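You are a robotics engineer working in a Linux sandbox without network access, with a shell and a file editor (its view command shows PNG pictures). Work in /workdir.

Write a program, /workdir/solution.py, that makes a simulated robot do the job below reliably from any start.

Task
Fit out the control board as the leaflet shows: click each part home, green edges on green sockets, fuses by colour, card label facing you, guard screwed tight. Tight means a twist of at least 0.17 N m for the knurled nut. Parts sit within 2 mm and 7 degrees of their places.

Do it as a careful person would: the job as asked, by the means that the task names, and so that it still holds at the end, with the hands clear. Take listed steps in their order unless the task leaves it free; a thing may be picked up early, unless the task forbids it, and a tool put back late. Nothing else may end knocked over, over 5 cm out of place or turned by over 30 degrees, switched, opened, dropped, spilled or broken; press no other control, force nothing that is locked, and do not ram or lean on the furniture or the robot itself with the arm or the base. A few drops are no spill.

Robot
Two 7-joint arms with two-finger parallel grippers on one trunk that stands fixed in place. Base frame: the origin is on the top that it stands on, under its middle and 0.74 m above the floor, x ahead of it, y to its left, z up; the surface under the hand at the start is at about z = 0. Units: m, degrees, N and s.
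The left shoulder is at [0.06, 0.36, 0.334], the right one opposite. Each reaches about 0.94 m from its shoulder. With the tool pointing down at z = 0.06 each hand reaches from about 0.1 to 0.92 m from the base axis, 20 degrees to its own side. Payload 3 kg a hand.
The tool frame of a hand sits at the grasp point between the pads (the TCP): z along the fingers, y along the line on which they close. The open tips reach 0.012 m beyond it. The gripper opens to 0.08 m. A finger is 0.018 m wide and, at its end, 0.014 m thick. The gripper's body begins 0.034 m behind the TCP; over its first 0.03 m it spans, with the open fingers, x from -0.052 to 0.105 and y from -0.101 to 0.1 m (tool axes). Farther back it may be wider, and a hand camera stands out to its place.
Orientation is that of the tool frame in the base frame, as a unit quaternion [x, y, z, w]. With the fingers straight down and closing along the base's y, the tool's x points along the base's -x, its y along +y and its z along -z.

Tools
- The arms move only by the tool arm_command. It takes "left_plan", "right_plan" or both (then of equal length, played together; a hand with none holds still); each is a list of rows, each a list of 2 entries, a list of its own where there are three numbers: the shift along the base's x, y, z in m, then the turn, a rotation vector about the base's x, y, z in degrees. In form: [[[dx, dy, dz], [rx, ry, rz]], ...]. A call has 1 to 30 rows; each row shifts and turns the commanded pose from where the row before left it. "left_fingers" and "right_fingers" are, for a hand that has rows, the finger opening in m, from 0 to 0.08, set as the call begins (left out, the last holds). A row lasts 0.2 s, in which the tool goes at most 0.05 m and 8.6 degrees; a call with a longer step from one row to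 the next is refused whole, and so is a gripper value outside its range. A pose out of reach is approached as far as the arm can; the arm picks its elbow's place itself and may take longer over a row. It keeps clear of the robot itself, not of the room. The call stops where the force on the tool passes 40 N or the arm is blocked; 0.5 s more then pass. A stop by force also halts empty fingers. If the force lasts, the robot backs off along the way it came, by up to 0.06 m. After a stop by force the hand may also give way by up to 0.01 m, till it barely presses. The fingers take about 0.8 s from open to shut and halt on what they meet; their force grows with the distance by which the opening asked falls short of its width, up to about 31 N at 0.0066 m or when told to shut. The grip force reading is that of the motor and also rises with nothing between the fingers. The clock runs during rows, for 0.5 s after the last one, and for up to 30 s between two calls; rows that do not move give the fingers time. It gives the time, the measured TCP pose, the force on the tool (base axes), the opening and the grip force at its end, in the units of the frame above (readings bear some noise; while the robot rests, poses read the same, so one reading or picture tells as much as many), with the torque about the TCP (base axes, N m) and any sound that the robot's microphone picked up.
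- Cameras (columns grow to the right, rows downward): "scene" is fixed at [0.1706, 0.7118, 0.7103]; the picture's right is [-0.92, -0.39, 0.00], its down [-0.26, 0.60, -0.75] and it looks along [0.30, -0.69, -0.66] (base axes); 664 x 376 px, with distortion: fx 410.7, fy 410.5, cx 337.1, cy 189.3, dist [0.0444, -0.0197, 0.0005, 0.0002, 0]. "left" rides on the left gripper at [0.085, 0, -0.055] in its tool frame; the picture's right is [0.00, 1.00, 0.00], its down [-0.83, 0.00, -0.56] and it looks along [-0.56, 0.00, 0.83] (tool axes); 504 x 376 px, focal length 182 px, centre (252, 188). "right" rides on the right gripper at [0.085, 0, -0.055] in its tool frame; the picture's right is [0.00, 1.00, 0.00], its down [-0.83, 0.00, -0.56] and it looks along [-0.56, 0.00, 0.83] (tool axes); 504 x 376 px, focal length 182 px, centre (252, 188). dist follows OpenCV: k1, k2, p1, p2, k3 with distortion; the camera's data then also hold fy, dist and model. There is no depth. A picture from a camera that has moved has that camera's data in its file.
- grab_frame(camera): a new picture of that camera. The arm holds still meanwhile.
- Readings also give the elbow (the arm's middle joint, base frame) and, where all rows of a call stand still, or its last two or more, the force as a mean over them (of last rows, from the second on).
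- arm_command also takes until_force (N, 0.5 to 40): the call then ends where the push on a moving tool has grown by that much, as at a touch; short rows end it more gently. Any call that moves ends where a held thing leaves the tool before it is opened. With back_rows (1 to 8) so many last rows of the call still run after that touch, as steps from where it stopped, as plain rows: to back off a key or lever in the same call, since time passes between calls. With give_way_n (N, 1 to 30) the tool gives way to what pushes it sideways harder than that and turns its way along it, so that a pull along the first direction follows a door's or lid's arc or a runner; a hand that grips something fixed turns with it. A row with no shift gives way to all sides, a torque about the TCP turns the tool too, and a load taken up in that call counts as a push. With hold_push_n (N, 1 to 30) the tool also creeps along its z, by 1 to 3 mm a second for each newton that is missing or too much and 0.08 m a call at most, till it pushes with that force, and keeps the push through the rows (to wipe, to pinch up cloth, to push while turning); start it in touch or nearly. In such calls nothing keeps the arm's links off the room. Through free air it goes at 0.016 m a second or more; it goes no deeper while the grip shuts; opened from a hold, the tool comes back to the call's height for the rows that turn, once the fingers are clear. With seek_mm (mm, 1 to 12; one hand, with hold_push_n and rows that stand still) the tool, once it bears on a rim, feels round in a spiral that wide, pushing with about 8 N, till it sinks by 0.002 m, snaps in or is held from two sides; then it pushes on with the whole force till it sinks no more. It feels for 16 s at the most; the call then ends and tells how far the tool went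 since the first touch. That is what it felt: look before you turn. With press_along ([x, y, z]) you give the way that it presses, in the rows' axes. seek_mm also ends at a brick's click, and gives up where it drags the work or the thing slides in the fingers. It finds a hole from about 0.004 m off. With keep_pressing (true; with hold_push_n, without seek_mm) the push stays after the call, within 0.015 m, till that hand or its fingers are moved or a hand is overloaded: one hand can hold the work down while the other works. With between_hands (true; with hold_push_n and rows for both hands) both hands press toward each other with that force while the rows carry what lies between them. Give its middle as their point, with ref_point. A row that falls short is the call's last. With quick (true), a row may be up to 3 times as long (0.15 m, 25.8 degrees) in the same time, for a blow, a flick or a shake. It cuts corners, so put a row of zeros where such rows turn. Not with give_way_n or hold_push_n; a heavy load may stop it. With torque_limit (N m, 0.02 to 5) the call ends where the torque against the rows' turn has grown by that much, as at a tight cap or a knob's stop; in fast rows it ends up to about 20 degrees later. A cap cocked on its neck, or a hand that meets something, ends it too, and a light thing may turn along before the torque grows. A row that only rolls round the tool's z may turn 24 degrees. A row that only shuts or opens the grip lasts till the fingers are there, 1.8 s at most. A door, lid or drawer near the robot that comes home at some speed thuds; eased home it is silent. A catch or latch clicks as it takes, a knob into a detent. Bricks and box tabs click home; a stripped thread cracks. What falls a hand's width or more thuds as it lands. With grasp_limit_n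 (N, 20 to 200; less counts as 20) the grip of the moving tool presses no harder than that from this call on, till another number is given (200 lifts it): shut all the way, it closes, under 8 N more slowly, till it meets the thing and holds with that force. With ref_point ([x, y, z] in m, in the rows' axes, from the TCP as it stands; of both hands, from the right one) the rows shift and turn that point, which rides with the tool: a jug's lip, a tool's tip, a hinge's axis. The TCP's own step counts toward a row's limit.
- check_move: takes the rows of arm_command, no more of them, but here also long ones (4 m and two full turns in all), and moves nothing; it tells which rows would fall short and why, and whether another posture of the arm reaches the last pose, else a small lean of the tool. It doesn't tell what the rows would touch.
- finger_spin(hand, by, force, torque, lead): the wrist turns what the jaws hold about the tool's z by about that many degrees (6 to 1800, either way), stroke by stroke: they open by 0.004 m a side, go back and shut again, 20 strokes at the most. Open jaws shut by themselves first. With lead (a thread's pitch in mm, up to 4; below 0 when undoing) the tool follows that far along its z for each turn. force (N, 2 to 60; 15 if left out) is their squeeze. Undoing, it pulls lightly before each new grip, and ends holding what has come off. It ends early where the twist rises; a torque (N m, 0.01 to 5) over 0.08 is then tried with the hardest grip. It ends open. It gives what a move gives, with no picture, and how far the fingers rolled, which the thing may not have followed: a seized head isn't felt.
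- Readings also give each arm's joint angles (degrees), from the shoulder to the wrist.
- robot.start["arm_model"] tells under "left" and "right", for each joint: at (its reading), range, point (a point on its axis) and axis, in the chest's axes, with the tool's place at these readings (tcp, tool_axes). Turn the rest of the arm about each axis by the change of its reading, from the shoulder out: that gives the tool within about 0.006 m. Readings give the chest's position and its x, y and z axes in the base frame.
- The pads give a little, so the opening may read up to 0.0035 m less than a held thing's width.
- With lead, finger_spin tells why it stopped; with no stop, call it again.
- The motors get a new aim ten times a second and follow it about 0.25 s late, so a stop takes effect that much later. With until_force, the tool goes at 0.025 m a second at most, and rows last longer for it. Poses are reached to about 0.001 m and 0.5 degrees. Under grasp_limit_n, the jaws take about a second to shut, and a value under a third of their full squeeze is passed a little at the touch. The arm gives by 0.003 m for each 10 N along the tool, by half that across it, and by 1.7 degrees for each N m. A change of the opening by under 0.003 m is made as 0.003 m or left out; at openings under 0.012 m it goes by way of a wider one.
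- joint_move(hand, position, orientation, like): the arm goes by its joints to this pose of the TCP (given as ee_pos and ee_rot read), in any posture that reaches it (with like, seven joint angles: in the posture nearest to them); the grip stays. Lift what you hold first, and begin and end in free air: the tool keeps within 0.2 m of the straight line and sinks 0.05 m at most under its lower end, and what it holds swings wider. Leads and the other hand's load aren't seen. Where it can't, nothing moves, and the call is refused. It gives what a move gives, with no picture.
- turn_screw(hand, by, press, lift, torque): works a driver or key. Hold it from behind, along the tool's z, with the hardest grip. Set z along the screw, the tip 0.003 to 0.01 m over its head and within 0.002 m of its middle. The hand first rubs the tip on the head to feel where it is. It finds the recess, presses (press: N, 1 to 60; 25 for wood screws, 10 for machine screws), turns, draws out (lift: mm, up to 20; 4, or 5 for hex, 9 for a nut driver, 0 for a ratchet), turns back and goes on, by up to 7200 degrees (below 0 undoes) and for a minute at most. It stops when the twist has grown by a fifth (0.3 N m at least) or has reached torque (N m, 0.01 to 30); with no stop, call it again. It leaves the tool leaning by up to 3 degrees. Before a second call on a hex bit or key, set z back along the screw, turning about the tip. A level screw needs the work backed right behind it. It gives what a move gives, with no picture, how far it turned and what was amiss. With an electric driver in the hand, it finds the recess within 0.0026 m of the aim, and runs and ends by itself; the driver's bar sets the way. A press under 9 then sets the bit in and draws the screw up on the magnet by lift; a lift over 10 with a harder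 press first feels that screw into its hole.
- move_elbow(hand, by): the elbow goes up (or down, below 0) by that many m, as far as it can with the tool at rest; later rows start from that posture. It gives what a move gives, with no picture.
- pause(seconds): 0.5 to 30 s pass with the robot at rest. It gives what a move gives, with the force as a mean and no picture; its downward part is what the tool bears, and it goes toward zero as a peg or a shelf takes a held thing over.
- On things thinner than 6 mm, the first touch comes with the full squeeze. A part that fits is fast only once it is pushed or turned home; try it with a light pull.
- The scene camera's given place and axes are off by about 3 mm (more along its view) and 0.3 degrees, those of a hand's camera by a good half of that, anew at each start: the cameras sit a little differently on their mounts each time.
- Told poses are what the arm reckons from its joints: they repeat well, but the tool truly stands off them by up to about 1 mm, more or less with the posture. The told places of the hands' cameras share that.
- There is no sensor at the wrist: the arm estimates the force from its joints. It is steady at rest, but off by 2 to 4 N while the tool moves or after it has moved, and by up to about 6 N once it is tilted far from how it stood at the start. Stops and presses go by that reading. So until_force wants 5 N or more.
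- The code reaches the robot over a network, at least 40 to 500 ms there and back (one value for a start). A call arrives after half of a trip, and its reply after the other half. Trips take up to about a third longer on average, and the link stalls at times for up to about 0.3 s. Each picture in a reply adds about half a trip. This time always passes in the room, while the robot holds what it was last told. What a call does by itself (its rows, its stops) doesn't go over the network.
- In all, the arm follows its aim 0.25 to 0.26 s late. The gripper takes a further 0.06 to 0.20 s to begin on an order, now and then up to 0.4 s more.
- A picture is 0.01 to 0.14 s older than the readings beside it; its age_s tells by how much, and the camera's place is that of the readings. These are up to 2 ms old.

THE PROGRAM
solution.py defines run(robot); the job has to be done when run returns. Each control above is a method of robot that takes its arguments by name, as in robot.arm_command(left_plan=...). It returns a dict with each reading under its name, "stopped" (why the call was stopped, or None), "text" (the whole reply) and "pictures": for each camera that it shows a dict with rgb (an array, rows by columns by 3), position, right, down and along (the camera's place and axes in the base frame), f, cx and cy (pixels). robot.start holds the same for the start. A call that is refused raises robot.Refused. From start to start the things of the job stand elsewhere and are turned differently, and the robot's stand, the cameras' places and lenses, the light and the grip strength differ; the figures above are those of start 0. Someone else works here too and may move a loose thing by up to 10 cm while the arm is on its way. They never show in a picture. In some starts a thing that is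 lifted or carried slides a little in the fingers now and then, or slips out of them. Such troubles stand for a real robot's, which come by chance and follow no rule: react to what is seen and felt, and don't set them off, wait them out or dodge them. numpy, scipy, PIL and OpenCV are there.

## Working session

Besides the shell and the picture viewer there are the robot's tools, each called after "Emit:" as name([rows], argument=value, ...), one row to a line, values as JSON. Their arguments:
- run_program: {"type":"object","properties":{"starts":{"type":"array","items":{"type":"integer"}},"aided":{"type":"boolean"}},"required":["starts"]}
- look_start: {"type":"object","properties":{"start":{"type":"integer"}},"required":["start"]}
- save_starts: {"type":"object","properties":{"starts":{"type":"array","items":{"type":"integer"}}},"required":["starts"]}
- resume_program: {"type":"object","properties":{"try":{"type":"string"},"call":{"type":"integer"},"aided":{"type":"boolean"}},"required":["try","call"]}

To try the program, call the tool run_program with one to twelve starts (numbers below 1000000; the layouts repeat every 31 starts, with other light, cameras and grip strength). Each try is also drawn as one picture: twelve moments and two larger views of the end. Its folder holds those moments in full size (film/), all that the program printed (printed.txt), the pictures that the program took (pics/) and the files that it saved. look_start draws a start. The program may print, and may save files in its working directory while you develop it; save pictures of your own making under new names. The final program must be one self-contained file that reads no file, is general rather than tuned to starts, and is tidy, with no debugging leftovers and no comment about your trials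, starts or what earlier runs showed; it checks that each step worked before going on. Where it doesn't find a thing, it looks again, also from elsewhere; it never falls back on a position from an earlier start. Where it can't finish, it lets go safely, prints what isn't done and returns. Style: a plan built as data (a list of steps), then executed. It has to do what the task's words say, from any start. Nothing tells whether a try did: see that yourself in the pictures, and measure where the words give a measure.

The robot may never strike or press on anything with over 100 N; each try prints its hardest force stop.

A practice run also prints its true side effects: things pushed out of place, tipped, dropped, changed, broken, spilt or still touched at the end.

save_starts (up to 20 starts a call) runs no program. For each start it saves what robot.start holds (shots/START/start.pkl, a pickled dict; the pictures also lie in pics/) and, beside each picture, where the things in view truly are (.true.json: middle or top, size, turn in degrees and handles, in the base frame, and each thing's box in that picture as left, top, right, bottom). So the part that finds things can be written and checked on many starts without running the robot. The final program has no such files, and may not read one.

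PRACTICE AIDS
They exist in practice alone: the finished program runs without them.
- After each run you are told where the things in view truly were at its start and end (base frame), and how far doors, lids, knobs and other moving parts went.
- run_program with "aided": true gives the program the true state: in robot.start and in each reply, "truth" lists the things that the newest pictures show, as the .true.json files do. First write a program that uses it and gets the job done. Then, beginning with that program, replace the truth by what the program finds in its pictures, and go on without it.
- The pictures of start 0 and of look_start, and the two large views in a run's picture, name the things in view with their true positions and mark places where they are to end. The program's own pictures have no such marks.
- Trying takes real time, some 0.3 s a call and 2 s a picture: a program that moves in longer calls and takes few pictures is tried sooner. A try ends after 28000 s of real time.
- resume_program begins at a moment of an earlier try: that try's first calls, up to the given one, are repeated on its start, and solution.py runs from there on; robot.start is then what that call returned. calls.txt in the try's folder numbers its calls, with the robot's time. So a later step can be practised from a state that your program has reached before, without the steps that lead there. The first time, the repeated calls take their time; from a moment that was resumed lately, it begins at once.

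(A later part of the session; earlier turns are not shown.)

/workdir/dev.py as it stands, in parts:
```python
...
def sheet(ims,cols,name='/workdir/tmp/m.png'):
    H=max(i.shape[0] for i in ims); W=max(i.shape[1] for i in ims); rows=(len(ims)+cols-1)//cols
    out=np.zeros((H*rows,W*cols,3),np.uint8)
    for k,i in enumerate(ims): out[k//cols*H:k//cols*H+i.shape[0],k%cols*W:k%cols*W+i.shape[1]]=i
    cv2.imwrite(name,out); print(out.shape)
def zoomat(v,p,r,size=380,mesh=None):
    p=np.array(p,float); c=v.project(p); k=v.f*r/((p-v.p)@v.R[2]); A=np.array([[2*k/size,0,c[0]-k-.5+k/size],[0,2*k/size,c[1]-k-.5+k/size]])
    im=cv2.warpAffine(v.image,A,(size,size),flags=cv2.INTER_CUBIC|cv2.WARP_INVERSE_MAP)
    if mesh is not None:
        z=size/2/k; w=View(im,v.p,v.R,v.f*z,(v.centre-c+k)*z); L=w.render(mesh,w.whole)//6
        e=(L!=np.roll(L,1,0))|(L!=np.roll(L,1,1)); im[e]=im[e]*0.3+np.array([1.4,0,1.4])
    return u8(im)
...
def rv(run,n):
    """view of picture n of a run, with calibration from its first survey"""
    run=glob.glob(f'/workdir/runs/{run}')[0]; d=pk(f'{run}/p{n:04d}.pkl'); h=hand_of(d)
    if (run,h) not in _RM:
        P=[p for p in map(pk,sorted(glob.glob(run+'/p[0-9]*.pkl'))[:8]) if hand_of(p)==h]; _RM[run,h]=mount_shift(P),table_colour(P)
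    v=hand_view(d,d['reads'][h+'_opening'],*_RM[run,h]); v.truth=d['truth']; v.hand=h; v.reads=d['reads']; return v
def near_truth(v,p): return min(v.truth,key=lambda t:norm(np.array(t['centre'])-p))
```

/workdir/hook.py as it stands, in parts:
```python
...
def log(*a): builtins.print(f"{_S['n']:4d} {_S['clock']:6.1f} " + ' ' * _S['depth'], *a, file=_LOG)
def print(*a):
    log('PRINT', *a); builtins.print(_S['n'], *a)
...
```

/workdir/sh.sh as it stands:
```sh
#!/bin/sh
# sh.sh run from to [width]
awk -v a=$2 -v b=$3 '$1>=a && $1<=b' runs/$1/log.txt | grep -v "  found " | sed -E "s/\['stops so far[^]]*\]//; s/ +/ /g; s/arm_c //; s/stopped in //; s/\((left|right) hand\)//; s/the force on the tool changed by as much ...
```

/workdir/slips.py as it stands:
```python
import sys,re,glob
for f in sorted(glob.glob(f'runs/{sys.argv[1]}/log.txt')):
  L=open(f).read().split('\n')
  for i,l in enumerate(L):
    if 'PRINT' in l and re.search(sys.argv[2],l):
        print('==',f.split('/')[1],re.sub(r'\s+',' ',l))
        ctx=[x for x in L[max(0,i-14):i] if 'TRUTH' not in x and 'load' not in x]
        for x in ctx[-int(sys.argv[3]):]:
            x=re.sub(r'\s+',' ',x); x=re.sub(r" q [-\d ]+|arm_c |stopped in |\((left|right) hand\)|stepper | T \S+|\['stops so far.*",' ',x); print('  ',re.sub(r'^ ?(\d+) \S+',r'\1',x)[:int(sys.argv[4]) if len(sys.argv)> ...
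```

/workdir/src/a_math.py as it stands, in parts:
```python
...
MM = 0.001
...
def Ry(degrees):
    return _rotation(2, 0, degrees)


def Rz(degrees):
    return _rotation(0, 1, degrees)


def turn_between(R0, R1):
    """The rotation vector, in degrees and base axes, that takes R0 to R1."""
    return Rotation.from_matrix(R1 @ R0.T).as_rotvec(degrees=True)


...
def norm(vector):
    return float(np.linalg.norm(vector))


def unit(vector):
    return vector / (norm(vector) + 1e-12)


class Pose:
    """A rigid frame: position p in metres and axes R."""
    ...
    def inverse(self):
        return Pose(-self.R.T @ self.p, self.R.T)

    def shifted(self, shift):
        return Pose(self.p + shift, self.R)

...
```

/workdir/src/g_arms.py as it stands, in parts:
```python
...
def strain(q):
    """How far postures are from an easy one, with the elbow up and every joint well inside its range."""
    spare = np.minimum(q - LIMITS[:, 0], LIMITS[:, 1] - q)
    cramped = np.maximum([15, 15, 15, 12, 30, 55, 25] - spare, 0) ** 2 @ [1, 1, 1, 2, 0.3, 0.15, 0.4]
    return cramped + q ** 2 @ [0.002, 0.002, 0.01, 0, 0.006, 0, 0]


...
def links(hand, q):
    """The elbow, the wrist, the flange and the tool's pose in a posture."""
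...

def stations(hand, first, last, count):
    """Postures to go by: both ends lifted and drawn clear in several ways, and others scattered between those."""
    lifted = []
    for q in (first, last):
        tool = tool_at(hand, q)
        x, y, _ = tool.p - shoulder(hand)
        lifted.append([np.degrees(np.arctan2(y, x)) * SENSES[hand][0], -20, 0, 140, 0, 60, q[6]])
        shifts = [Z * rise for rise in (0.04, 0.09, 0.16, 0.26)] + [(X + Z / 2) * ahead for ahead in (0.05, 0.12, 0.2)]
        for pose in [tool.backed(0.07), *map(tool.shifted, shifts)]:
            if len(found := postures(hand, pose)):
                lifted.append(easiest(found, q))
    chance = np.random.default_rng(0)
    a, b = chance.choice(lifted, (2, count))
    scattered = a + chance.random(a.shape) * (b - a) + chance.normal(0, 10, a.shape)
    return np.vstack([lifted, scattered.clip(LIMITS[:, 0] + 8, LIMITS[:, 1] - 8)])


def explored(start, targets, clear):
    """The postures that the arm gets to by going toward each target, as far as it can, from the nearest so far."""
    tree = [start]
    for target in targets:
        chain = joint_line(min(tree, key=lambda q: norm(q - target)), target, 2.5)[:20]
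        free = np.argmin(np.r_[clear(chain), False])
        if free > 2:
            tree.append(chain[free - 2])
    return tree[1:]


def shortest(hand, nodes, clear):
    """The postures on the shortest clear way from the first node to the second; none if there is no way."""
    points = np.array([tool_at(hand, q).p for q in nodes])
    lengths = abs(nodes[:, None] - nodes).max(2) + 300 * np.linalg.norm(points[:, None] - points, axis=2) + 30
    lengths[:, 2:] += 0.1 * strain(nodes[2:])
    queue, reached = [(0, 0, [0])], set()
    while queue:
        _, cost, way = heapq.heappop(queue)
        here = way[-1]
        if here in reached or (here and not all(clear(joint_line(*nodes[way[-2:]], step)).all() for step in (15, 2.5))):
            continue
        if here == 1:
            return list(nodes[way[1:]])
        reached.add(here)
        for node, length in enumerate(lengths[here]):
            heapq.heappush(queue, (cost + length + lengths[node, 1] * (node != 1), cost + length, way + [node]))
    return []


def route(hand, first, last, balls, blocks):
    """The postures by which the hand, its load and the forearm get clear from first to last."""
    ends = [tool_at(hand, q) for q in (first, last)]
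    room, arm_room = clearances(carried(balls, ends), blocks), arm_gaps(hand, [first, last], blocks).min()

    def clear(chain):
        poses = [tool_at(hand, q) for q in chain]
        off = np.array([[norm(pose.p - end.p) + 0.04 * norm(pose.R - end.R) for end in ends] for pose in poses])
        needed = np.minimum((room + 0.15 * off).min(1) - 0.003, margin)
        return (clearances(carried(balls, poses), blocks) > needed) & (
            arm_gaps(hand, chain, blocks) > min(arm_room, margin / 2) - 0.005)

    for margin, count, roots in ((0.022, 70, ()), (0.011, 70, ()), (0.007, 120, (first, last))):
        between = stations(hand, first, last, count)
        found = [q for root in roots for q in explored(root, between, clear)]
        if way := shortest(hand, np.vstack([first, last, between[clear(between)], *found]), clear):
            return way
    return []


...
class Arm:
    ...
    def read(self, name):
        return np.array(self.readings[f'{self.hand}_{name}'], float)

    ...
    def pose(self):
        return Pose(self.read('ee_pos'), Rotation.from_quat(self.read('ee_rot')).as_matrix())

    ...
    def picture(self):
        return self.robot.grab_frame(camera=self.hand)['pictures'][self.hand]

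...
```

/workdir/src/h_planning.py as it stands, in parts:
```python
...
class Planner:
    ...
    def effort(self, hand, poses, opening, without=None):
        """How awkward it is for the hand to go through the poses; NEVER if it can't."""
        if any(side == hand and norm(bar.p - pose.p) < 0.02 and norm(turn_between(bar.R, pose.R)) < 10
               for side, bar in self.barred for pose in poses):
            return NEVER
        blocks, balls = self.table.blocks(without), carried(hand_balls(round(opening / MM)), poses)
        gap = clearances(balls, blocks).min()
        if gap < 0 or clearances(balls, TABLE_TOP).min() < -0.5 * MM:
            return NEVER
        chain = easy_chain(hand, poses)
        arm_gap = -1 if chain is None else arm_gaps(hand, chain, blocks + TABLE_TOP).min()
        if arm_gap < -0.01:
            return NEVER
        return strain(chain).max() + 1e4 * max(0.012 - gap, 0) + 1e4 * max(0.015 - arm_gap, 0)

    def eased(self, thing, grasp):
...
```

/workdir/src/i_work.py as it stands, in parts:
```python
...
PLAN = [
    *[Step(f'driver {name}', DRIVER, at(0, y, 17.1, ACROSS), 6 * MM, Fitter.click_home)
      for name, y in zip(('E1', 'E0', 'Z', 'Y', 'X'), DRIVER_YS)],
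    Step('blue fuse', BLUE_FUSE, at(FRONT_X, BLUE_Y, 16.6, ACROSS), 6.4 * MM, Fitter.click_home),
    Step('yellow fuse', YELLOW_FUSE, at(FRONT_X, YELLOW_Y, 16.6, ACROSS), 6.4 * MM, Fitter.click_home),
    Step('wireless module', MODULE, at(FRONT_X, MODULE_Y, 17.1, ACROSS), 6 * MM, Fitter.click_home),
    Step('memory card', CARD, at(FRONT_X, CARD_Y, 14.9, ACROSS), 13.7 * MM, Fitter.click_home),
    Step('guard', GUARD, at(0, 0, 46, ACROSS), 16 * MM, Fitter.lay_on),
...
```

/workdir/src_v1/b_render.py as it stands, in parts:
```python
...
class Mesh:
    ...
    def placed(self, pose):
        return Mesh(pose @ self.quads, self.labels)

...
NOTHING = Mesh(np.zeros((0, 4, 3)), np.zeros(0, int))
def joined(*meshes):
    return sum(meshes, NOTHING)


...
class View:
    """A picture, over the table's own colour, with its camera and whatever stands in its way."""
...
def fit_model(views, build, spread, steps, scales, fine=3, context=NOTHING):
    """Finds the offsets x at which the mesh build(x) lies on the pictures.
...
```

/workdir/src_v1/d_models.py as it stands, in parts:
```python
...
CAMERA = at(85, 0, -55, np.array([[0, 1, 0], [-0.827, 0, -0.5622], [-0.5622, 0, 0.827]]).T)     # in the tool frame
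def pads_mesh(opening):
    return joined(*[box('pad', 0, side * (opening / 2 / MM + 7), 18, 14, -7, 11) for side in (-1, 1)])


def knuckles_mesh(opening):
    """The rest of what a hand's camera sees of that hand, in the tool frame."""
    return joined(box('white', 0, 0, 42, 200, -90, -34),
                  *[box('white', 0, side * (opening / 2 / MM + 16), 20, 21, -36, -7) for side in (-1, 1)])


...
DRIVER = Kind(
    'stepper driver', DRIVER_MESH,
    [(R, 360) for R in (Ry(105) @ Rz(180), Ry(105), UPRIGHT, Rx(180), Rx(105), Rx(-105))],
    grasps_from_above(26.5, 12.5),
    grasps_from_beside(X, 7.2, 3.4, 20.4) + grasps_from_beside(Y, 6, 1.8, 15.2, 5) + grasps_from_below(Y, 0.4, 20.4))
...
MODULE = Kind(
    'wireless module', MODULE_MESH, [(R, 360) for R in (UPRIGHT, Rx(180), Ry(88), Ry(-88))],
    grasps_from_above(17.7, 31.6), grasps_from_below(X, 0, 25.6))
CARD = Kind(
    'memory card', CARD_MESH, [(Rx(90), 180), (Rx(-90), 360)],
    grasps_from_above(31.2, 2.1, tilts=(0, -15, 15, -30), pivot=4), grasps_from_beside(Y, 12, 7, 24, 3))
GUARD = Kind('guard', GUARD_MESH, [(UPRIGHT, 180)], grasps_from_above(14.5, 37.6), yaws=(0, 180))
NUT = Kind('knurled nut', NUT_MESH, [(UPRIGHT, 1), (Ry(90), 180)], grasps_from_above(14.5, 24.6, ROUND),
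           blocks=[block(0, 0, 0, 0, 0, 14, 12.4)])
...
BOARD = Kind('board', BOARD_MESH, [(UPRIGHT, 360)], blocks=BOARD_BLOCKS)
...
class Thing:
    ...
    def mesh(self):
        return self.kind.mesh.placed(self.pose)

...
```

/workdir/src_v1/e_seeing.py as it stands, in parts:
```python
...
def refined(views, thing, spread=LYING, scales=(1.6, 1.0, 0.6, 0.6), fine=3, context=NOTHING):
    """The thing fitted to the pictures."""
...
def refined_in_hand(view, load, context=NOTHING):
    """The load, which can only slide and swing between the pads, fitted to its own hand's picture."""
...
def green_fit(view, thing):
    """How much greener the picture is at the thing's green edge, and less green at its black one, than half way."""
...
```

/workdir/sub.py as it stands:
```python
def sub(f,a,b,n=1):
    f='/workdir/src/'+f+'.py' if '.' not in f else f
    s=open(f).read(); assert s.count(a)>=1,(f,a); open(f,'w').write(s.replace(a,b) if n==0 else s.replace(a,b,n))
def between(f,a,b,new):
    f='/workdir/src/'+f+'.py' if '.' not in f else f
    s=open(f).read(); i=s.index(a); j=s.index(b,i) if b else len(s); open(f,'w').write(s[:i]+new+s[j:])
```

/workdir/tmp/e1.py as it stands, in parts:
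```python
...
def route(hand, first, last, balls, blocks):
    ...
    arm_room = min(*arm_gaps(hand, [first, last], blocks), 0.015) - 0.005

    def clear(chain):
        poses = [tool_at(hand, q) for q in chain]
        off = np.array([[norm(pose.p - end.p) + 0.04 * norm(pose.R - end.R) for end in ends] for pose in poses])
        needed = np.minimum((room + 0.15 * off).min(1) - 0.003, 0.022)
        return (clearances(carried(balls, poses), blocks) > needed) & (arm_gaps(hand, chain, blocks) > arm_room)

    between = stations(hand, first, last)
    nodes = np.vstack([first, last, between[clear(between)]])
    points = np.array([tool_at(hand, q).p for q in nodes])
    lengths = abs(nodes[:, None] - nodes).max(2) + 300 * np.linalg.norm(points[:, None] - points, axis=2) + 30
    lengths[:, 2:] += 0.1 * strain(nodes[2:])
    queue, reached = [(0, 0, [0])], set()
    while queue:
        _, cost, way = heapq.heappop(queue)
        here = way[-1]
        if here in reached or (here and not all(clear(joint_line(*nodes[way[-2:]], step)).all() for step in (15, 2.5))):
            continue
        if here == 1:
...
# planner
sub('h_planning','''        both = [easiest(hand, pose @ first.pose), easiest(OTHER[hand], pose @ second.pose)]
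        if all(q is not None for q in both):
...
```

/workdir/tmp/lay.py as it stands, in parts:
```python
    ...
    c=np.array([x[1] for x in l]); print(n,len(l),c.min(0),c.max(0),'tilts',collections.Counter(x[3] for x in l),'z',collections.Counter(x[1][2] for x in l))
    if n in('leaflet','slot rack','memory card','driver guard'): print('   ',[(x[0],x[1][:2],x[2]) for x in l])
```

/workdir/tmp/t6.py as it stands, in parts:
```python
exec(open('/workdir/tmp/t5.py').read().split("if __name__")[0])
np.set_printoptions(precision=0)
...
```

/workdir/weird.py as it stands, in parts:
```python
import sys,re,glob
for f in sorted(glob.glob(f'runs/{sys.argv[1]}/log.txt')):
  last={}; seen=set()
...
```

```bash
cd /workdir && cat > tmp/e3.py <<'E'
import sys; sys.path.insert(0,'/workdir')
from sub import *
between('g_arms','def explored(','def shortest(','')
between('g_arms','    for margin, count, roots','            return way','''    between = stations(hand, first, last)
    for margin in (0.022, 0.011, 0.006):
        if way := shortest(hand, np.vstack([first, last, between[clear(between)]]), clear):
''')
sub('g_arms','def stations(hand, first, last, count):','def stations(hand, first, last, count=80):')
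sub('h_planning','''        return strain(chain).max() + 1e4 * max(0.012 - gap, 0) + 1e4 * max(0.015 - arm_gap, 0)
''','''        behind = max(0.08 - links(hand, chain[0])[1][0], 0)
        return strain(chain).max() + 1e4 * (max(0.012 - gap, 0) + max(0.015 - arm_gap, 0) + behind / 2)
''')
E
python tmp/e3.py; export OMP_NUM_THREADS=1; (timeout 500 python tmp/t6.py 17 19 20 21 24 > tmp/o1.txt 2>&1 &) ; timeout 500 python tmp/t6.py 16 25 26 27 28 29 > tmp/o2.txt 2>&1; sleep 5; cat tmp/o1.txt tmp/o2.txt | cut -c1-200; python slips.py '025_*' 'slipped' 1 | cut -c1-170
```

```text
17: drR>72 drR>85 drL>77 drL>144 drR>189 fuL>147 fuR~352 fuL>120 moR~263 moR72 caL352 guL30 nuL121 nuR122 | t max 0.3 mean 0.10, legs 1.7, deg 96
19: drR>155 drR~355 drL>69 drL~479 drL>66 drL~616 drL>74 drL~635 drL>67 fuL~498 fuL>168 fuL>357 moL341 s4/233 caL93 guR44 nuR176 nuR366 | t max 2.3 mean 0.18, legs 1.8, deg 110
20: drR>70 drL>74 drR>164 drL>664 drR~340 drL>60 fuR>650 fuL~720 fuL>129 moR88 caL159 guL20 nuL139 nuL146 | t max 0.3 mean 0.08, legs 1.6, deg 99
21: drL>63 drL>124 drR>179 drR>189 drR~342 drL>73 fuL>157 fuR~339 fuL>116 moL315 caL79 guR14 nuL116 nuL169 | t max 0.9 mean 0.11, legs 1.7, deg 108
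24: drR>70 drR>90 drR>181 drR~374 drL>66 drR~653 drL>60 fuL188 fuL>105 moR92 caL59 guL22 nuL118 nuL~398 nuL124 | t max 0.2 mean 0.08, legs 1.7, deg 99
16: drR>173 drL>358 drR>387 drL~513 drL>68 drR~893 drL>68 fuL>135 fuL>236 moR77 caR809 guL31 nuR232 nuL~562 nuR120 | t max 0.3 mean 0.10, legs 1.8, deg 108
25: drR>69 drR>73 drR>83 drR~312 drL>71 drR~323 drL>60 fuL~403 fuL>116 fuL>283 moR~277 moL66 caR870 guL23 nuL150 nuR205 | t max 0.2 mean 0.08, legs 1.8, deg 111
26: drL>68 drR>76 drL>79 drR>86 drR>188 fuL>140 fuR~537 fuL>116 moL549 caL68 guL71 nuL122 nuR126 | t max 0.2 mean 0.08, legs 1.6, deg 92
27: drR>68 drR>78 drL>122 drL~304 drL>62 drR~519 drL>64 fuL>173 fuL~837 fuL>122 moR~241 moR74 caL262 guL25 nuL150 nuL~410 nuR115 | t max 0.2 mean 0.07, legs 1.7, deg 91
28: drL>72 drR>96 drR>218 drR>296 drR~293 drL>72 fuL>298 fuR>266 moR~391 moR68 caL85 guL38 nuL126 nuL~352 nuR119 | t max 0.6 mean 0.10, legs 1.7, deg 102
29: drR>71 drL>77 drR>126 drL>433 drL>542 fuR>684 fuR>551 moR77 caL169 guL19 nuL136 nuL509 | t max 0.5 mean 0.08, legs 1.7, deg 107
== 025_start31  276 528.4 PRINT blue fuse: the blue fuse slipped out of the left hand
   276 . l  8 -> [364.1 -93.9 22.2]y159 l3,8 F [-0.3, -1.6, -0.9]  op 0.0 23.4  row 3  : the held thing left the tool 
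== 025_start35  324 668.7 PRINT driver X: the stepper driver slipped out of the right hand
   324 . r  28 -> [372.7 10.4 130.4]y21 l18,0 F [-0.1, -1.7, 0.9]  op 0.0 21.5  row 17  : the held thing left the tool ['heard: thud']
== 025_start36  172 349.2 PRINT driver Y: the stepper driver slipped out of the right hand
   172 . r  15 -> [247.5 274.9 88.7]y-166 l-3,14 F [3.0, 0.9, 0.5]  op 0.0 28.0  row 7  : the held thing left the tool 
== 025_start45  92 192.4 PRINT driver E0: the stepper driver slipped out of the right hand
   92 . r  30 -> [406.7 -78.2 220.5]y167 l33,0 F [-0.9, 0.4, -1.5]  op 0.0 30.1  row 19  : the held thing left the tool ['head pan, tilt: [33.4, 68.8]', 'heard: thud']
== 025_start45  280 550.4 PRINT driver Z: the stepper driver slipped out of the left hand
   280 . l  8 -> [410.5 298.4 89.7]y-21 l5,14 F [0.0, -0.8, 0.2]  op 0.0 29.6  row 8  : the held thing left the tool ['head pan, tilt: [33.4, 68.8]']
== 025_start47  235 450.2 PRINT the stepper driver slipped out of the left hand
   235 . l  5 -> [325.0 231.1 47.8]y23 l-19,44 F [5.0, 2.7, -0.1]  op 0.0 30.9  row 3  : the held thing left the tool ['head pan, tilt: [-2.8, 59.8]', 'heard: thud', 'har
== 025_start60  104 215.7 PRINT driver E1: the stepper driver slipped out of the left hand
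   104 . l  14 -> [439.3 261.8 125.4]y-90 l-45,-0 F [0.3, -0.7, -0.6]  op 0.0 25.8  row 14  : the held thing left the tool ['heard: thud']
== 025_start60  425 822.6 PRINT driver Y: the stepper driver slipped out of the right hand
   425 . r  29 -> [450.5 242.4 130.6]y-69 l40,0 F [0.4, -1.6, -0.1]  op 0.0 28.3  row 4  : the held thing left the tool ['heard: thud']
== 025_start60  654 1269.0 PRINT blue fuse: the blue fuse slipped out of the left hand
   654 . l  19 -> [404.0 -91.9 104.5]y-156 l-19,4 F [0.5, 0.7, -0.1]  op 0.0 28.6  row 9  : the held thing left the tool 
```

```bash
cd /workdir && ./sh.sh 025_start45 150 190 150 | grep -v "^[0-9]* travel" | cut -c1-150
```

```text
150 . pic left
150 look_again = driver[226.5 359.2 8.7]h41 up[ 0.97 0. -0.26] s0.79
150 TRUTH driver [0.227, 0.359, 0.008] 42.0 105 err [-0.5 0.2 0.7]
151 . l 3 -> [243.4 374.4 32.5]y41 l-32,36 F [1.1, 0.7, 1.0] op 0.0322 0.2 q -16 16 -2 162 24 51 1 []
151 reach_in left [230.5 362.6 15.2]y41 l-32,36 driver[226.5 359.2 8.7]h41 up[ 0.97 0. -0.26] s0.79
152 . l 13 force=6 -> [231.4 363.0 15.5]y42 l-32,36 F [-0.8, -0.5, -0.7] op 0.0322 0.1 q -17 19 2 163 26 46 -0 []
153 . l 1 fingers=0.0 -> [231.5 363.0 15.4]y42 l-32,36 F [-0.8, -0.5, -0.7] op 0.0199 37.7 q -17 19 2 163 26 46 -0 []
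154 . l 8 -> [264.4 393.2 73.1]y42 l-32,36 F [-0.9, -0.7, -0.2] op 0.0199 37.9 q -18 8 -2 160 18 60 5 []
154 take = True
154 put_down left [197.6 51.3 10.5]y102 l-73,-15
156 . l 24 -> [210.3 -9.3 70.0]y-78 l47,10 F [-0.5, 0.6, 0.9] op 0.0199 38.1 q 36 37 35 119 -23 82 11 []
157 . l 5 -> [201.3 34.5 24.5]y-78 l47,9 F [-2.8, -1.4, 1.9] op 0.0199 37.7 q 34 38 34 127 -27 74 13 []
158 . l 8 force=6 -> [201.0 35.5 15.3]y-78 l47,10 F [-0.9, -0.1, 1.7] op 0.0199 38.3 q 34 40 33 126 -27 73 14 row 8 : TOUCH
159 . l 1 fingers=0.0326 -> [201.0 35.5 15.2]y-78 l47,10 F [-0.9, -0.1, 0.9] op 0.0329 0.1 q 34 40 33 126 -27 73 14 []
160 . l 4 -> [210.5 -9.2 54.3]y-79 l47,10 F [-2.2, -1.7, -0.7] op 0.0329 0.2 q 36 39 35 118 -24 81 11 []
160 best_way driver E0
160 best_way = Way(70 left driver[200.0 40.0 7.4]h-78 up[ 0.97 0. -0.26] s1.00 w20.4 meet [440.0 -221.3 111.3]y90 l-135,0 aside None)
160 take left driver[200.0 40.0 7.4]h-78 up[ 0.97 0. -0.26] s1.00 .
162 . l 7 fingers=0.0324 -> [202.0 31.0 74.8]y-78 l15,3 F [0.8, -1.4, 0.3] op 0.0329 0.0 q 20 12 44 153 -21 35 6 []
162 look_again left driver[200.0 40.0 7.4]h-78 up[ 0.97 0. -0.26] s1.00
163 . pic left
163 look_again = driver[200.6 41.1 7.6]h-78 up[ 0.97 0. -0.26] s0.76
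163 TRUTH driver [0.2, 0.042, 0.008] -77.0 105 err [0.6 -0.9 -0.4]
164 . l 3 -> [199.8 41.0 40.6]y-78 l15,3 F [-1.0, -0.9, 1.1] op 0.0329 0.0 q 24 18 37 153 -31 31 12 []
164 reach_in left [199.2 47.4 16.8]y-78 l15,3 driver[200.6 41.1 7.6]h-78 up[ 0.97 0. -0.26] s0.76
165 . l 13 force=6 -> [200.5 47.8 16.9]y-77 l15,3 F [-1.5, -0.7, 2.0] op 0.0329 0.0 q 27 23 32 152 -38 28 17 []
166 . l 1 fingers=0.0 -> [200.5 47.8 16.9]y-77 l15,3 F [-1.5, -0.7, 2.0] op 0.0199 37.8 q 27 23 32 152 -38 28 17 []
167 . l 8 -> [203.0 32.0 92.4]y-77 l15,3 F [-2.3, 0.1, -0.2] op 0.0199 38.5 q 18 7 47 153 -14 37 1 []
167 take = True
167 pass_on left Way(70 left driver[200.0 40.0 7.4]h-78 up[ 0.97 0. -0.26] s1.00 w20.4 meet [440.0 -221.3 111.3]y90 l-135,0 aside None)
169 . l 22 -> [439.8 -218.2 118.4]y-90 l-45,0 F [0.9, -1.3, 1.4] op 0.0199 38.0 q 20 44 43 109 66 2 -111 []
170 . pic left
170 inspect_load .
170 load [0.8 -0.1 -0.7] sw0.6 s0.61
170 TRUTH driver [0.44, -0.229, 0.12] 89.0 45 err [-0.3 0.6 -0.8]
172 . r 19 fingers=0.0245 -> [440.0 -271.0 161.3]y-90 l45,0 F [-2.2, 0.6, -0.7] op 0.0244 0.0 q -48 -3 46 153 65 55 36 []
172 look_at_offer right left
173 . pic right
173 look_at_offer = driver[442.0 -229.8 119.2]h90 up[0.71 0. 0.7 ] s0.32
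173 TRUTH driver [0.441, -0.229, 0.12] 89.0 45 err [1.0 -0.8 -0.8]
174 . r 3 -> [441.6 -253.0 141.7]y-90 l45,-0 F [-1.4, -0.2, 1.7] op 0.0244 0.2 q -46 2 48 153 67 49 35 []
175 . r 9 force=6 -> [441.7 -241.2 128.7]y-90 l46,0 F [-2.1, 0.8, 0.2] op 0.0244 0.1 q -45 6 48 152 68 45 34 []
176 . r 1 fingers=0.0 -> [441.5 -241.2 128.8]y-90 l46,0 F [-2.9, 0.4, 0.3] op 0.0121 37.1 q -45 6 48 152 68 45 34 []
177 . l 1 fingers=0.0324 -> [440.4 -217.8 118.3]y-90 l-45,0 F [1.8, -1.4, 1.9] op 0.0319 0.1 q 20 44 43 109 66 2 -111 []
178 . l 5 -> [440.3 -175.8 160.8]y-90 l-45,0 F [-0.8, -0.8, -0.7] op 0.0319 0.0 q 13 34 47 118 68 6 -110 []
178 unwind left [240.0 710.0 330.0]y60 l0,-0
179 . l 7 -> [440.2 -174.7 360.9]y-90 l-45,0 F [0.1, -1.7, 2.4] op 0.0319 0.0 q 14 7 40 118 51 28 -78 []
180 . l joint 0 -> [359.9 299.8 400.0]y60 l-0,-0 F [-0.6, 0.3, -0.5] op 0.0319 0.1 q -25 -54 27 148 22 83 49 []
180 unwind = True
182 . l 14 -> [239.9 710.5 330.9]y60 l-0,0 F [-2.3, -1.2, 1.3] op 0.0319 0.0 q -52 -27 -10 146 -5 61 2 []
183 . pic right
183 pass_on = right
183 fetch = right
183 click_home right driver E0
183 aim right driver E0
185 . r 28 -> [342.1 112.2 70.3]y90 l0,-0 F [-0.8, -0.2, -0.1] op 0.0121 38.3 q 26 31 31 125 -31 31 -9 []
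186 . pic right
186 inspect_load . .
186 load [0.7 -0.0 0.3] sw0.2 s0.57
186 TRUTH driver [0.342, 0.111, 0.056] -91.0 0 err [0.1 0.5 -0.6]
186 aim = [343.1 113.0 42.9]y90 l0,-0
186 gauge right [343.1 113.0 42.9]y90 l0,-0 driver E0
186 lower right [342.9 112.9 42.9]y110 l0,0 driver E0
187 . r 3 -> [342.6 112.8 53.8]y110 l0,0 F [-1.5, 0.7, -0.8] op 0.0121 37.3 q 24 35 33 124 -36 31 -26 []
188 . r 7 force=6 -> [342.9 113.2 52.5]y110 l0,0 F [1.2, 0.0, -1.2] op 0.0118 38.1 q 24 35 33 124 -36 31 -26 row 3 : TOUCH
189 . r 3 n=6 along=[0, 0, -1] -> [343.2 113.4 52.5]y110 l0,0 F [0.1, 1.9, 6.4] op 0.0118 37.9 q 24 35 33 124 -36 31 -26 []
189 lower = 0.0096
189 gauge = [343.1 109.3 46.5]y90 l0,-0
189 lower right [343.1 109.3 46.5]y90 l0,-0 driver E0
190 . r 1 -> [342.8 112.8 54.6]y110 l0,0 F [0.0, 1.6, 0.7] op 0.0118 38.1 q 24 34 33 124 -36 31 -26 []
```

```bash
cd /workdir && ./sh.sh 025_start45 190 232 150 | grep -v "^[0-9]* travel" | sed -E 's/ q [-0-9 ]+/ /; s/ op [0-9.]+ [0-9.]+//' | cut -c1-120 | head -48; cat > tmp/a3.py <<'E'
exec(open('/workdir/dev.py').read())
ims=[]
for run,n in (('025_start45',186),):
    v=rv(run,n); t=near_truth(v,v.tool.p); ims.append(zoomat(v,t['centre'],0.06,560))
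    print([(t['name'][:3],t['centre'],t.get('tilt')) for t in v.truth if 'driver' in t['name']])
sheet(ims,2)
E
python tmp/a3.py
```

```text
190 . r 1 -> [342.8 112.8 54.6]y110 l0,0 F [0.0, 1.6, 0.7] []
191 . r 3 -> [343.2 108.7 57.7]y90 l0,0 F [-0.2, 0.4, -0.8] []
192 . r 8 force=6 -> [343.3 109.9 46.5]y90 l0,0 F [1.8, -0.3, 1.1] row 8 : TOUCH
193 . r 3 n=6 along=[0, 0, -1] -> [343.3 109.9 46.5]y90 l0,0 F [0.9, -2.0, 5.8] []
193 lower = 0.0000
193 press right [343.1 109.3 46.5]y90 l0,-0
194 . r 2 -> [343.3 109.9 46.5]y90 l0,-0 F [0.2, -3.4, 10.1] []
195 . r 2 -> [343.3 109.9 46.5]y90 l0,-0 F [-1.7, -6.3, 16.6] []
196 . r 2 -> [343.3 109.9 46.5]y90 l0,-0 F [-1.4, -3.8, 20.2] []
197 . r 2 -> [343.3 109.9 46.5]y90 l0,-0 F [-2.4, -5.2, 24.7] []
198 . r 2 -> [343.3 109.9 46.5]y90 l0,-0 F [-1.2, -5.1, 29.0] []
199 . r 2 -> [343.3 109.9 46.5]y90 l1,-0 F [-2.4, -6.9, 34.1] []
200 . r 2 -> [343.3 109.9 46.5]y90 l0,-0 F [-0.7, -4.2, 10.7] []
200 press = False
201 . r 5 -> [342.9 109.8 61.8]y90 l-0,-0 F [0.2, 0.9, 0.0] []
201 aim right driver E0
203 . r 3 -> [342.3 111.6 70.4]y90 l0,-0 F [-2.2, -0.6, -1.7] []
204 . pic right
204 inspect_load . .
204 load [0.7 -0.0 0.3] sw0.2 s0.57
204 TRUTH driver [0.342, 0.111, 0.053] -90.0 0 err [0.4 0.0 2.5]
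204 aim = [343.0 113.2 43.0]y90 l0,-0
204 gauge right [343.0 113.2 43.0]y90 l0,-0 driver E0
204 lower right [342.8 113.1 43.0]y110 l0,0 driver E0
205 . r 3 -> [343.4 113.8 53.6]y109 l0,-0 F [0.1, -0.2, -0.6] []
206 . r 7 force=6 -> [343.7 114.0 52.2]y110 l0,-0 F [-0.7, -0.4, -0.3] row 3 : TOUCH
207 . r 3 n=6 along=[0, 0, -1] -> [343.8 114.2 52.3]y110 l0,0 F [-2.8, -2.4, 7.3] []
207 lower = 0.0093
207 gauge = [343.0 109.7 46.3]y90 l0,-0
207 lower right [343.0 109.7 46.3]y90 l0,-0 driver E0
208 . r 2 -> [343.5 113.7 54.3]y110 l0,0 F [-0.1, 0.6, -1.7] []
209 . r 3 -> [342.6 110.3 57.6]y90 l0,-0 F [-0.5, -0.3, -1.0] []
210 . r 8 force=6 -> [343.2 109.3 44.0]y90 l0,-0 F [-1.3, -0.2, 0.6] row 8 : TOUCH
211 . r 3 n=6 along=[0, 0, -1] -> [343.3 109.3 44.0]y90 l0,-0 F [-2.5, -2.4, 5.9] []
211 lower = -0.0023
211 press right [343.0 109.7 46.3]y90 l0,-0
212 . r 2 -> [343.3 109.3 44.0]y90 l0,-0 F [-2.9, -3.5, 9.8] []
213 . r 2 -> [343.3 109.3 44.0]y90 l0,-0 F [-4.4, -6.2, 16.4] []
214 . r 2 -> [343.4 109.3 43.9]y90 l0,-0 F [-3.2, -5.7, 19.3] []
215 . r 2 -> [343.4 109.3 43.9]y90 l0,-0 F [-4.2, -7.5, 24.5] []
216 . r 2 -> [343.4 109.3 43.9]y90 l0,-0 F [-6.1, -7.7, 29.9] []
217 . r 2 -> [343.4 109.3 43.9]y90 l0,-0 F [-4.7, -7.1, 33.6] []
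218 . r 2 -> [343.4 109.3 43.9]y90 l0,-0 F [-1.4, -2.6, 11.5] []
218 press = False
219 . r 4 -> [343.4 109.3 59.4]y89 l0,-0 F [-0.5, 0.2, 0.5] []
219 aim right driver E0
221 . r 3 -> [342.4 112.2 70.4]y90 l0,0 F [-0.7, 1.8, -0.5] []
222 . pic right
[('dri', [0.457, -0.175, 0.005], 0), ('ste', [0.342, 0.111, 0.056], 0), ('ste', [0.397, 0.057, 0.008], 105), ('ste', [0.343, 0.084, 0.029], 0), ('ste', [0.141, 0.439, 0.008], 105), ('ste', [0.393, 0.305, 0.008], 105)]
(560, 1120, 3)
```

View /workdir/tmp/m.png

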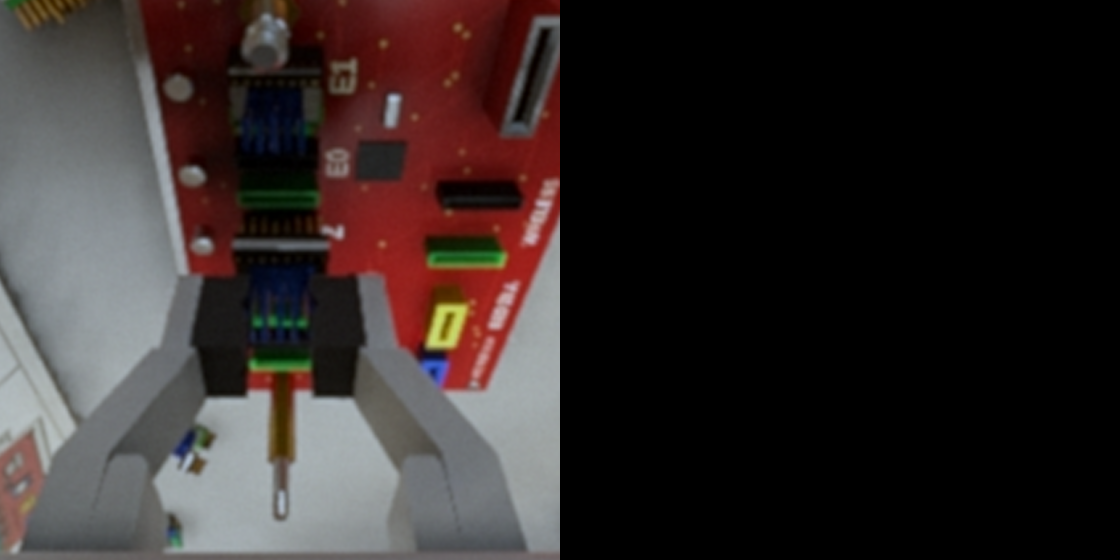

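```bash
cd /workdir && cat > tmp/a4.py <<'E'
exec(open('/workdir/dev.py').read())
import re
for run in sorted(glob.glob('/workdir/runs/025_*')):
    L=open(run+'/log.txt').read().split('\n'); o=[]
    for i,l in enumerate(L):
        if ' inspect_load' in l and i+2<len(L) and 'TRUTH' in L[i+2]:
            n=int(l.split()[0]); v=rv(run.split('/')[-1],n); t=near_truth(v,v.tool.p); c=v.tool.inverse()@np.array(t['centre'])*1e3
            s=L[i+1].split('load')[1].strip(); err=np.array(re.search(r'err \[(.*)\]',L[i+2]).group(1).split(),float)
            sh=float(s.split('s')[-1]); 
            if norm(err)>1.9 or sh<0.4 or abs(float(re.search(r'sw(\S+)',s).group(1)))>2 or norm(np.array(s[1:s.index(']')].split(),float))>2.2:
                print(run[-2:],n,t['name'][:9],'intool',c.round(1),'tilt',t.get('tilt'),'lean %.0f'%np.degrees(np.arccos(-v.tool.R[2,2])),s,'err',err)
E
OMP_NUM_THREADS=1 python tmp/a4.py
```

```text
31 136 stepper d intool [-1.2 -1.2 15.9] tilt 0 lean 0 [1.2 -0.1 -0.1] sw0.6 s0.21 err [0.4 1.4 0.8]
33 251 stepper d intool [-10.1  -1.3   8.5] tilt 45 lean 45 [-0.5 0.0 0.6] sw0.9 s0.64 err [-0.9 -1.7 -1.1]
36 57 stepper d intool [ 1.3 -1.5 14.3] tilt 1 lean 0 [0.1 -0.0 -0.1] sw-0.2 s0.57 err [ 1.  -1.8 -1. ]
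36 98 stepper d intool [ 2.5 -0.  16.3] tilt 1 lean 0 [0.3 0.0 -0.0] sw0.5 s0.22 err [0.2 1.8 2. ]
36 150 stepper d intool [-0.2 -0.2 18.5] tilt 0 lean 0 [1.5 0.0 -0.2] sw1.5 s0.21 err [-0.3 -2.   4.6]
45 204 stepper d intool [ 1.6  0.  17.2] tilt 0 lean 0 [0.7 -0.0 0.3] sw0.2 s0.57 err [0.4 0.  2.5]
45 222 stepper d intool [ 1.7 -0.5 17.2] tilt 1 lean 0 [0.7 -0.0 0.3] sw0.2 s0.57 err [0.3 0.6 2.5]
45 379 stepper d intool [ 3.4 -0.1 15.8] tilt 1 lean 0 [0.0 0.0 0.0] sw0.0 s1.00 err [-0.1  3.   1.6]
45 398 stepper d intool [ 4.1  0.5 15.1] tilt 0 lean 0 [0.0 0.0 0.0] sw0.0 s1.00 err [0.9 3.2 1.1]
45 418 stepper d intool [ 3.7  0.8 14.5] tilt 0 lean 0 [0.0 0.0 0.0] sw0.0 s1.00 err [1.2 2.8 0.5]
47 89 stepper d intool [-10.4  -0.5  10. ] tilt 46 lean 45 [-0.2 0.0 0.8] sw0.6 s0.51 err [0.3 1.9 0.4]
47 143 stepper d intool [ 0.1 -0.8 15.6] tilt 1 lean 0 [-0.9 -0.2 0.7] sw-0.1 s0.32 err [-0.2 -1.6 -0.4]
60 169 stepper d intool [-8.2 -0.7 11. ] tilt 46 lean 45 [0.0 0.0 0.0] sw0.0 s1.00 err [-0.  -3.5  2.8]
60 184 stepper d intool [ 2.8 -0.2 16.8] tilt 1 lean 0 [-0.1 0.0 0.5] sw0.2 s0.22 err [-0.3 -3.1  0.9]
60 203 stepper d intool [ 3.4 -0.8 14.9] tilt 0 lean 0 [0.5 -0.0 0.3] sw0.2 s0.27 err [ 0.1 -3.5 -0.5]
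60 585 stepper d intool [ 0.2 -0.2 18.6] tilt 1 lean 0 [-0.2 0.0 1.2] sw1.5 s0.31 err [ 0.2 -0.2  3.2]
60 605 stepper d intool [ 1.3 -0.6 17.9] tilt 0 lean 1 [0.2 0.0 0.7] sw1.4 s0.27 err [-0.2  0.6  2.7]
61 365 stepper d intool [ 3.1 -1.2 17.8] tilt 1 lean 0 [0.0 0.0 0.0] sw0.0 s1.00 err [-0.5  2.4  3.5]
61 385 stepper d intool [ 3.4 -1.2 15.5] tilt 0 lean 0 [0.4 0.0 0.7] sw-0.2 s0.73 err [-0.6  2.4  0.6]
61 499 stepper d intool [ 3.2 -0.6 15.5] tilt 0 lean 0 [0.7 0.1 0.4] sw0.2 s0.76 err [-0.2  2.   0.6]
```

```bash
cd /workdir && cat > tmp/e4.py <<'E'
import sys; sys.path.insert(0,'/workdir')
from sub import *
between('e_seeing','def refined_in_hand(','def green_fit(','''def refined_in_hand(view, load, context=NOTHING):
    """The load, which can only slide and swing between the pads, fitted to its own hand's picture."""
    bare = View(view.image, view.p, view.R, view.f, view.centre, knuckles_mesh(view.opening).placed(view.tool))
    context += pads_mesh(view.opening).placed(view.tool)
    swing = np.degrees(0.4 * MM / np.linalg.norm(load.pose @ load.kind.corners, axis=1).max())

    def fitted(guess, scales, fine):
        def posed(x):
            return Pose(x[:3] * MM, Ry(x[3])) @ guess

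        x, share, amount = fit_model([bare], lambda x: load.kind.mesh.placed(view.tool @ posed(x)), (1, 0.3, 1.3, 1),
                                     np.array([0.4, 0.4, 0.4, swing]), scales, fine, context)
        return Thing(load.kind, posed(x), share, amount)

    across = unit(np.cross(Y, load.middle - CAMERA.p))
    rough = [fitted(load.pose.shifted(across * slide * MM), (1.6, 1.0), 2) for slide in (0, -2, 2, -4, 4, -6.5, 6.5)]
    best = max(rough, key=lambda fit: fit.share - 10 * norm(fit.middle - load.middle))
    return fitted(best.pose, (1.0, 0.6, 0.6), 3)


''')
E
python tmp/e4.py; cat > tmp/t7.py <<'E'
exec(open('/workdir/dev.py').read())
import re
KN={'stepper driver':DRIVER,'fuse':None,'wireless module':MODULE,'memory card':CARD,'driver guard':GUARD,'knurled nut':NUT}
for run in sorted(glob.glob('/workdir/runs/'+sys.argv[1])):
    L=open(run+'/log.txt').read().split('\n'); o=[]; step=None
    for i,l in enumerate(L):
        m=re.search(r' aim (left|right) (.*)',l)
        if m: step=next(s for s in PLAN if s.name==m.group(2).strip())
        if ' inspect_load . .' in l:
            n=int(l.split()[0]); v=rv(run.split('/')[-1],n); t=near_truth(v,v.tool.p); k=step.kind
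            b=next(u for u in v.truth if 'board' in u['name']) if any('board' in u['name'] for u in v.truth) else None
            bm=re.search(r'found board\[(\S+) (\S+) \S+\]h(\S+)',open(run+'/log.txt').read()); R=Rz(float(bm.group(3)))
            board=Thing(BOARD,Pose(np.array([float(bm.group(1)),float(bm.group(2)),0])*MM-R@BOARD.middle*[1,1,0],R))
            seated=joined(*[s.kind.mesh.placed(board.pose@s.seat) for s in PLAN[:PLAN.index(step)]])
            g=min(((g,y) for g in k.fitting for y in (k.yaws if k is not NUT else (0,))),key=lambda gy:norm(turn_between((board.pose@step.seat@Pose(R=Rz(gy[1]))@gy[0].pose).R,v.tool.R)))[0]
            load=Thing(k,g.pose.inverse())
            hidden=View(v.image,v.p,v.R,v.f,v.centre,v.blocker+load.mesh.placed(v.tool)+seated); board=refined([hidden],board,(3,3,1.5,1),(1.6,1.0,0.6,0.6),2)
            t0=time.time(); s=refined_in_hand(v,load,board.mesh+seated); t0=time.time()-t0
            err=(s.middle-v.tool.inverse()@np.array(t['centre']))*1e3; sight=unit(load.middle-CAMERA.p); ac=np.cross(Y,sight)
            o.append(f"{n}{k.name.split()[-1][:2]} {(s.middle-load.middle)@ac*1e3:.1f}|e{err@ac:.1f},{err@sight:.1f} s{s.share:.2f}")
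    print(run[-2:],'; '.join(o),'t%.1f'%t0 if o else '',flush=True)
E
export OMP_NUM_THREADS=1; (python tmp/t7.py '025_start3*' > tmp/o1.txt 2>&1 &) ; python tmp/t7.py '025_start[46]*' > tmp/o2.txt 2>&1; sleep 2; cat tmp/o1.txt tmp/o2.txt
```

```text
31 56dr -0.9|e0.5,-0.5 s0.61; 98dr -0.0|e-0.3,1.9 s0.73; 136dr 0.7|e0.5,-2.3 s0.14; 180dr 0.1|e-0.6,1.8 s0.69; 251dr 0.2|e0.5,0.9 s0.75; 359fu 0.5|e0.5,2.2 s0.51; 417fu -0.5|e-0.4,1.4 s0.70; 458mo 0.5|e-0.4,0.0 s0.63; 482ca -1.4|e0.1,1.4 s0.73; 510gu -0.4|e-0.0,1.3 s0.51; 530nu -0.6|e-0.3,0.8 s0.70; 624nu -0.5|e-1.0,0.3 s0.67 t0.5
33 57dr 0.1|e-0.2,0.1 s0.59; 98dr -1.0|e-0.5,-0.3 s0.50 t0.8
35 57dr 0.4|e-1.6,0.1 s0.71; 113dr 0.9|e-1.5,-0.8 s0.73; 176dr -0.8|e-1.3,1.2 s0.80; 235dr 0.4|e-1.3,0.9 s0.77 t0.7
36 57dr 0.0|e-0.6,0.6 s0.58; 98dr 2.0|e-0.9,-0.0 s0.61; 150dr 2.5|e-0.5,-0.4 s0.64 t0.8
40 60dr 0.2|e-0.8,1.1 s0.72; 97dr 0.4|e-0.2,-0.3 s0.45 t0.8
42 56dr -0.6|e-0.4,-1.0 s0.57 t0.5
45 67dr 0.3|e0.3,-0.4 s0.54; 186dr 0.8|e0.3,1.3 s0.58; 204dr 3.5|e0.4,0.3 s0.49; 222dr 3.4|e0.3,0.3 s0.50; 255dr 0.1|e-0.3,1.0 s0.63; 379dr 3.6|e0.5,1.9 s0.49; 398dr 3.0|e-0.1,3.0 s0.59; 418dr 2.6|e0.3,3.0 s0.50; 451dr 0.7|e-0.6,2.5 s0.62; 509dr 0.3|e-0.5,1.8 s0.57 t0.6
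47 66dr 0.4|e-0.5,-1.2 s0.53; 104dr 0.0|e-0.3,1.2 s0.76; 143dr 0.0|e-0.8,-0.5 s0.38; 195dr 0.1|e-0.1,0.2 s0.70 t0.6
60 184dr 3.2|e-0.3,-0.0 s0.60; 203dr 2.4|e-0.0,0.7 s0.58; 309dr 0.2|e-0.6,-0.3 s0.58; 351dr -0.7|e-1.0,1.4 s0.76; 524dr 0.3|e-0.3,0.4 s0.77; 585dr 2.6|e-0.7,-0.9 s0.77; 605dr 2.4|e-1.1,0.6 s0.74 t0.6
61 56dr 0.4|e-0.6,0.6 s0.50; 103dr 0.9|e-0.2,0.5 s0.43; 246dr 0.8|e-0.9,1.2 s0.71; 365dr 2.8|e-1.6,1.1 s0.64; 385dr 0.8|e-2.1,2.0 s0.73; 499dr 0.8|e-2.0,-0.2 s0.76 t0.7
```

```bash
cd /workdir && cat > tmp/a3.py <<'E'
exec(open('/workdir/dev.py').read())
ims=[]
for run,n in (('025_start31',136),('025_start31',98),('025_start47',143)):
    v=rv(run,n); t=near_truth(v,v.tool.p); ims.append(zoomat(v,t['centre'],0.03,400)); print(t,v.opening)
sheet(ims,3)
E
python tmp/a3.py
```

```text
{'name': 'stepper driver', 'centre': [0.343, 0.09, 0.053], 'size': [0.015, 0.02, 0.024], 'yaw': -90.0, 'tilt': 0, 'foot_top_z': [0.04, 0.065]} 0.0122
{'name': 'stepper driver', 'centre': [0.342, 0.062, 0.054], 'size': [0.015, 0.02, 0.024], 'yaw': -90.0, 'tilt': 1, 'foot_top_z': [0.042, 0.066]} 0.0122
{'name': 'stepper driver', 'centre': [0.293, 0.042, 0.054], 'size': [0.015, 0.02, 0.024], 'yaw': -90.0, 'tilt': 1, 'foot_top_z': [0.042, 0.066]} 0.012
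(400, 1200, 3)
```

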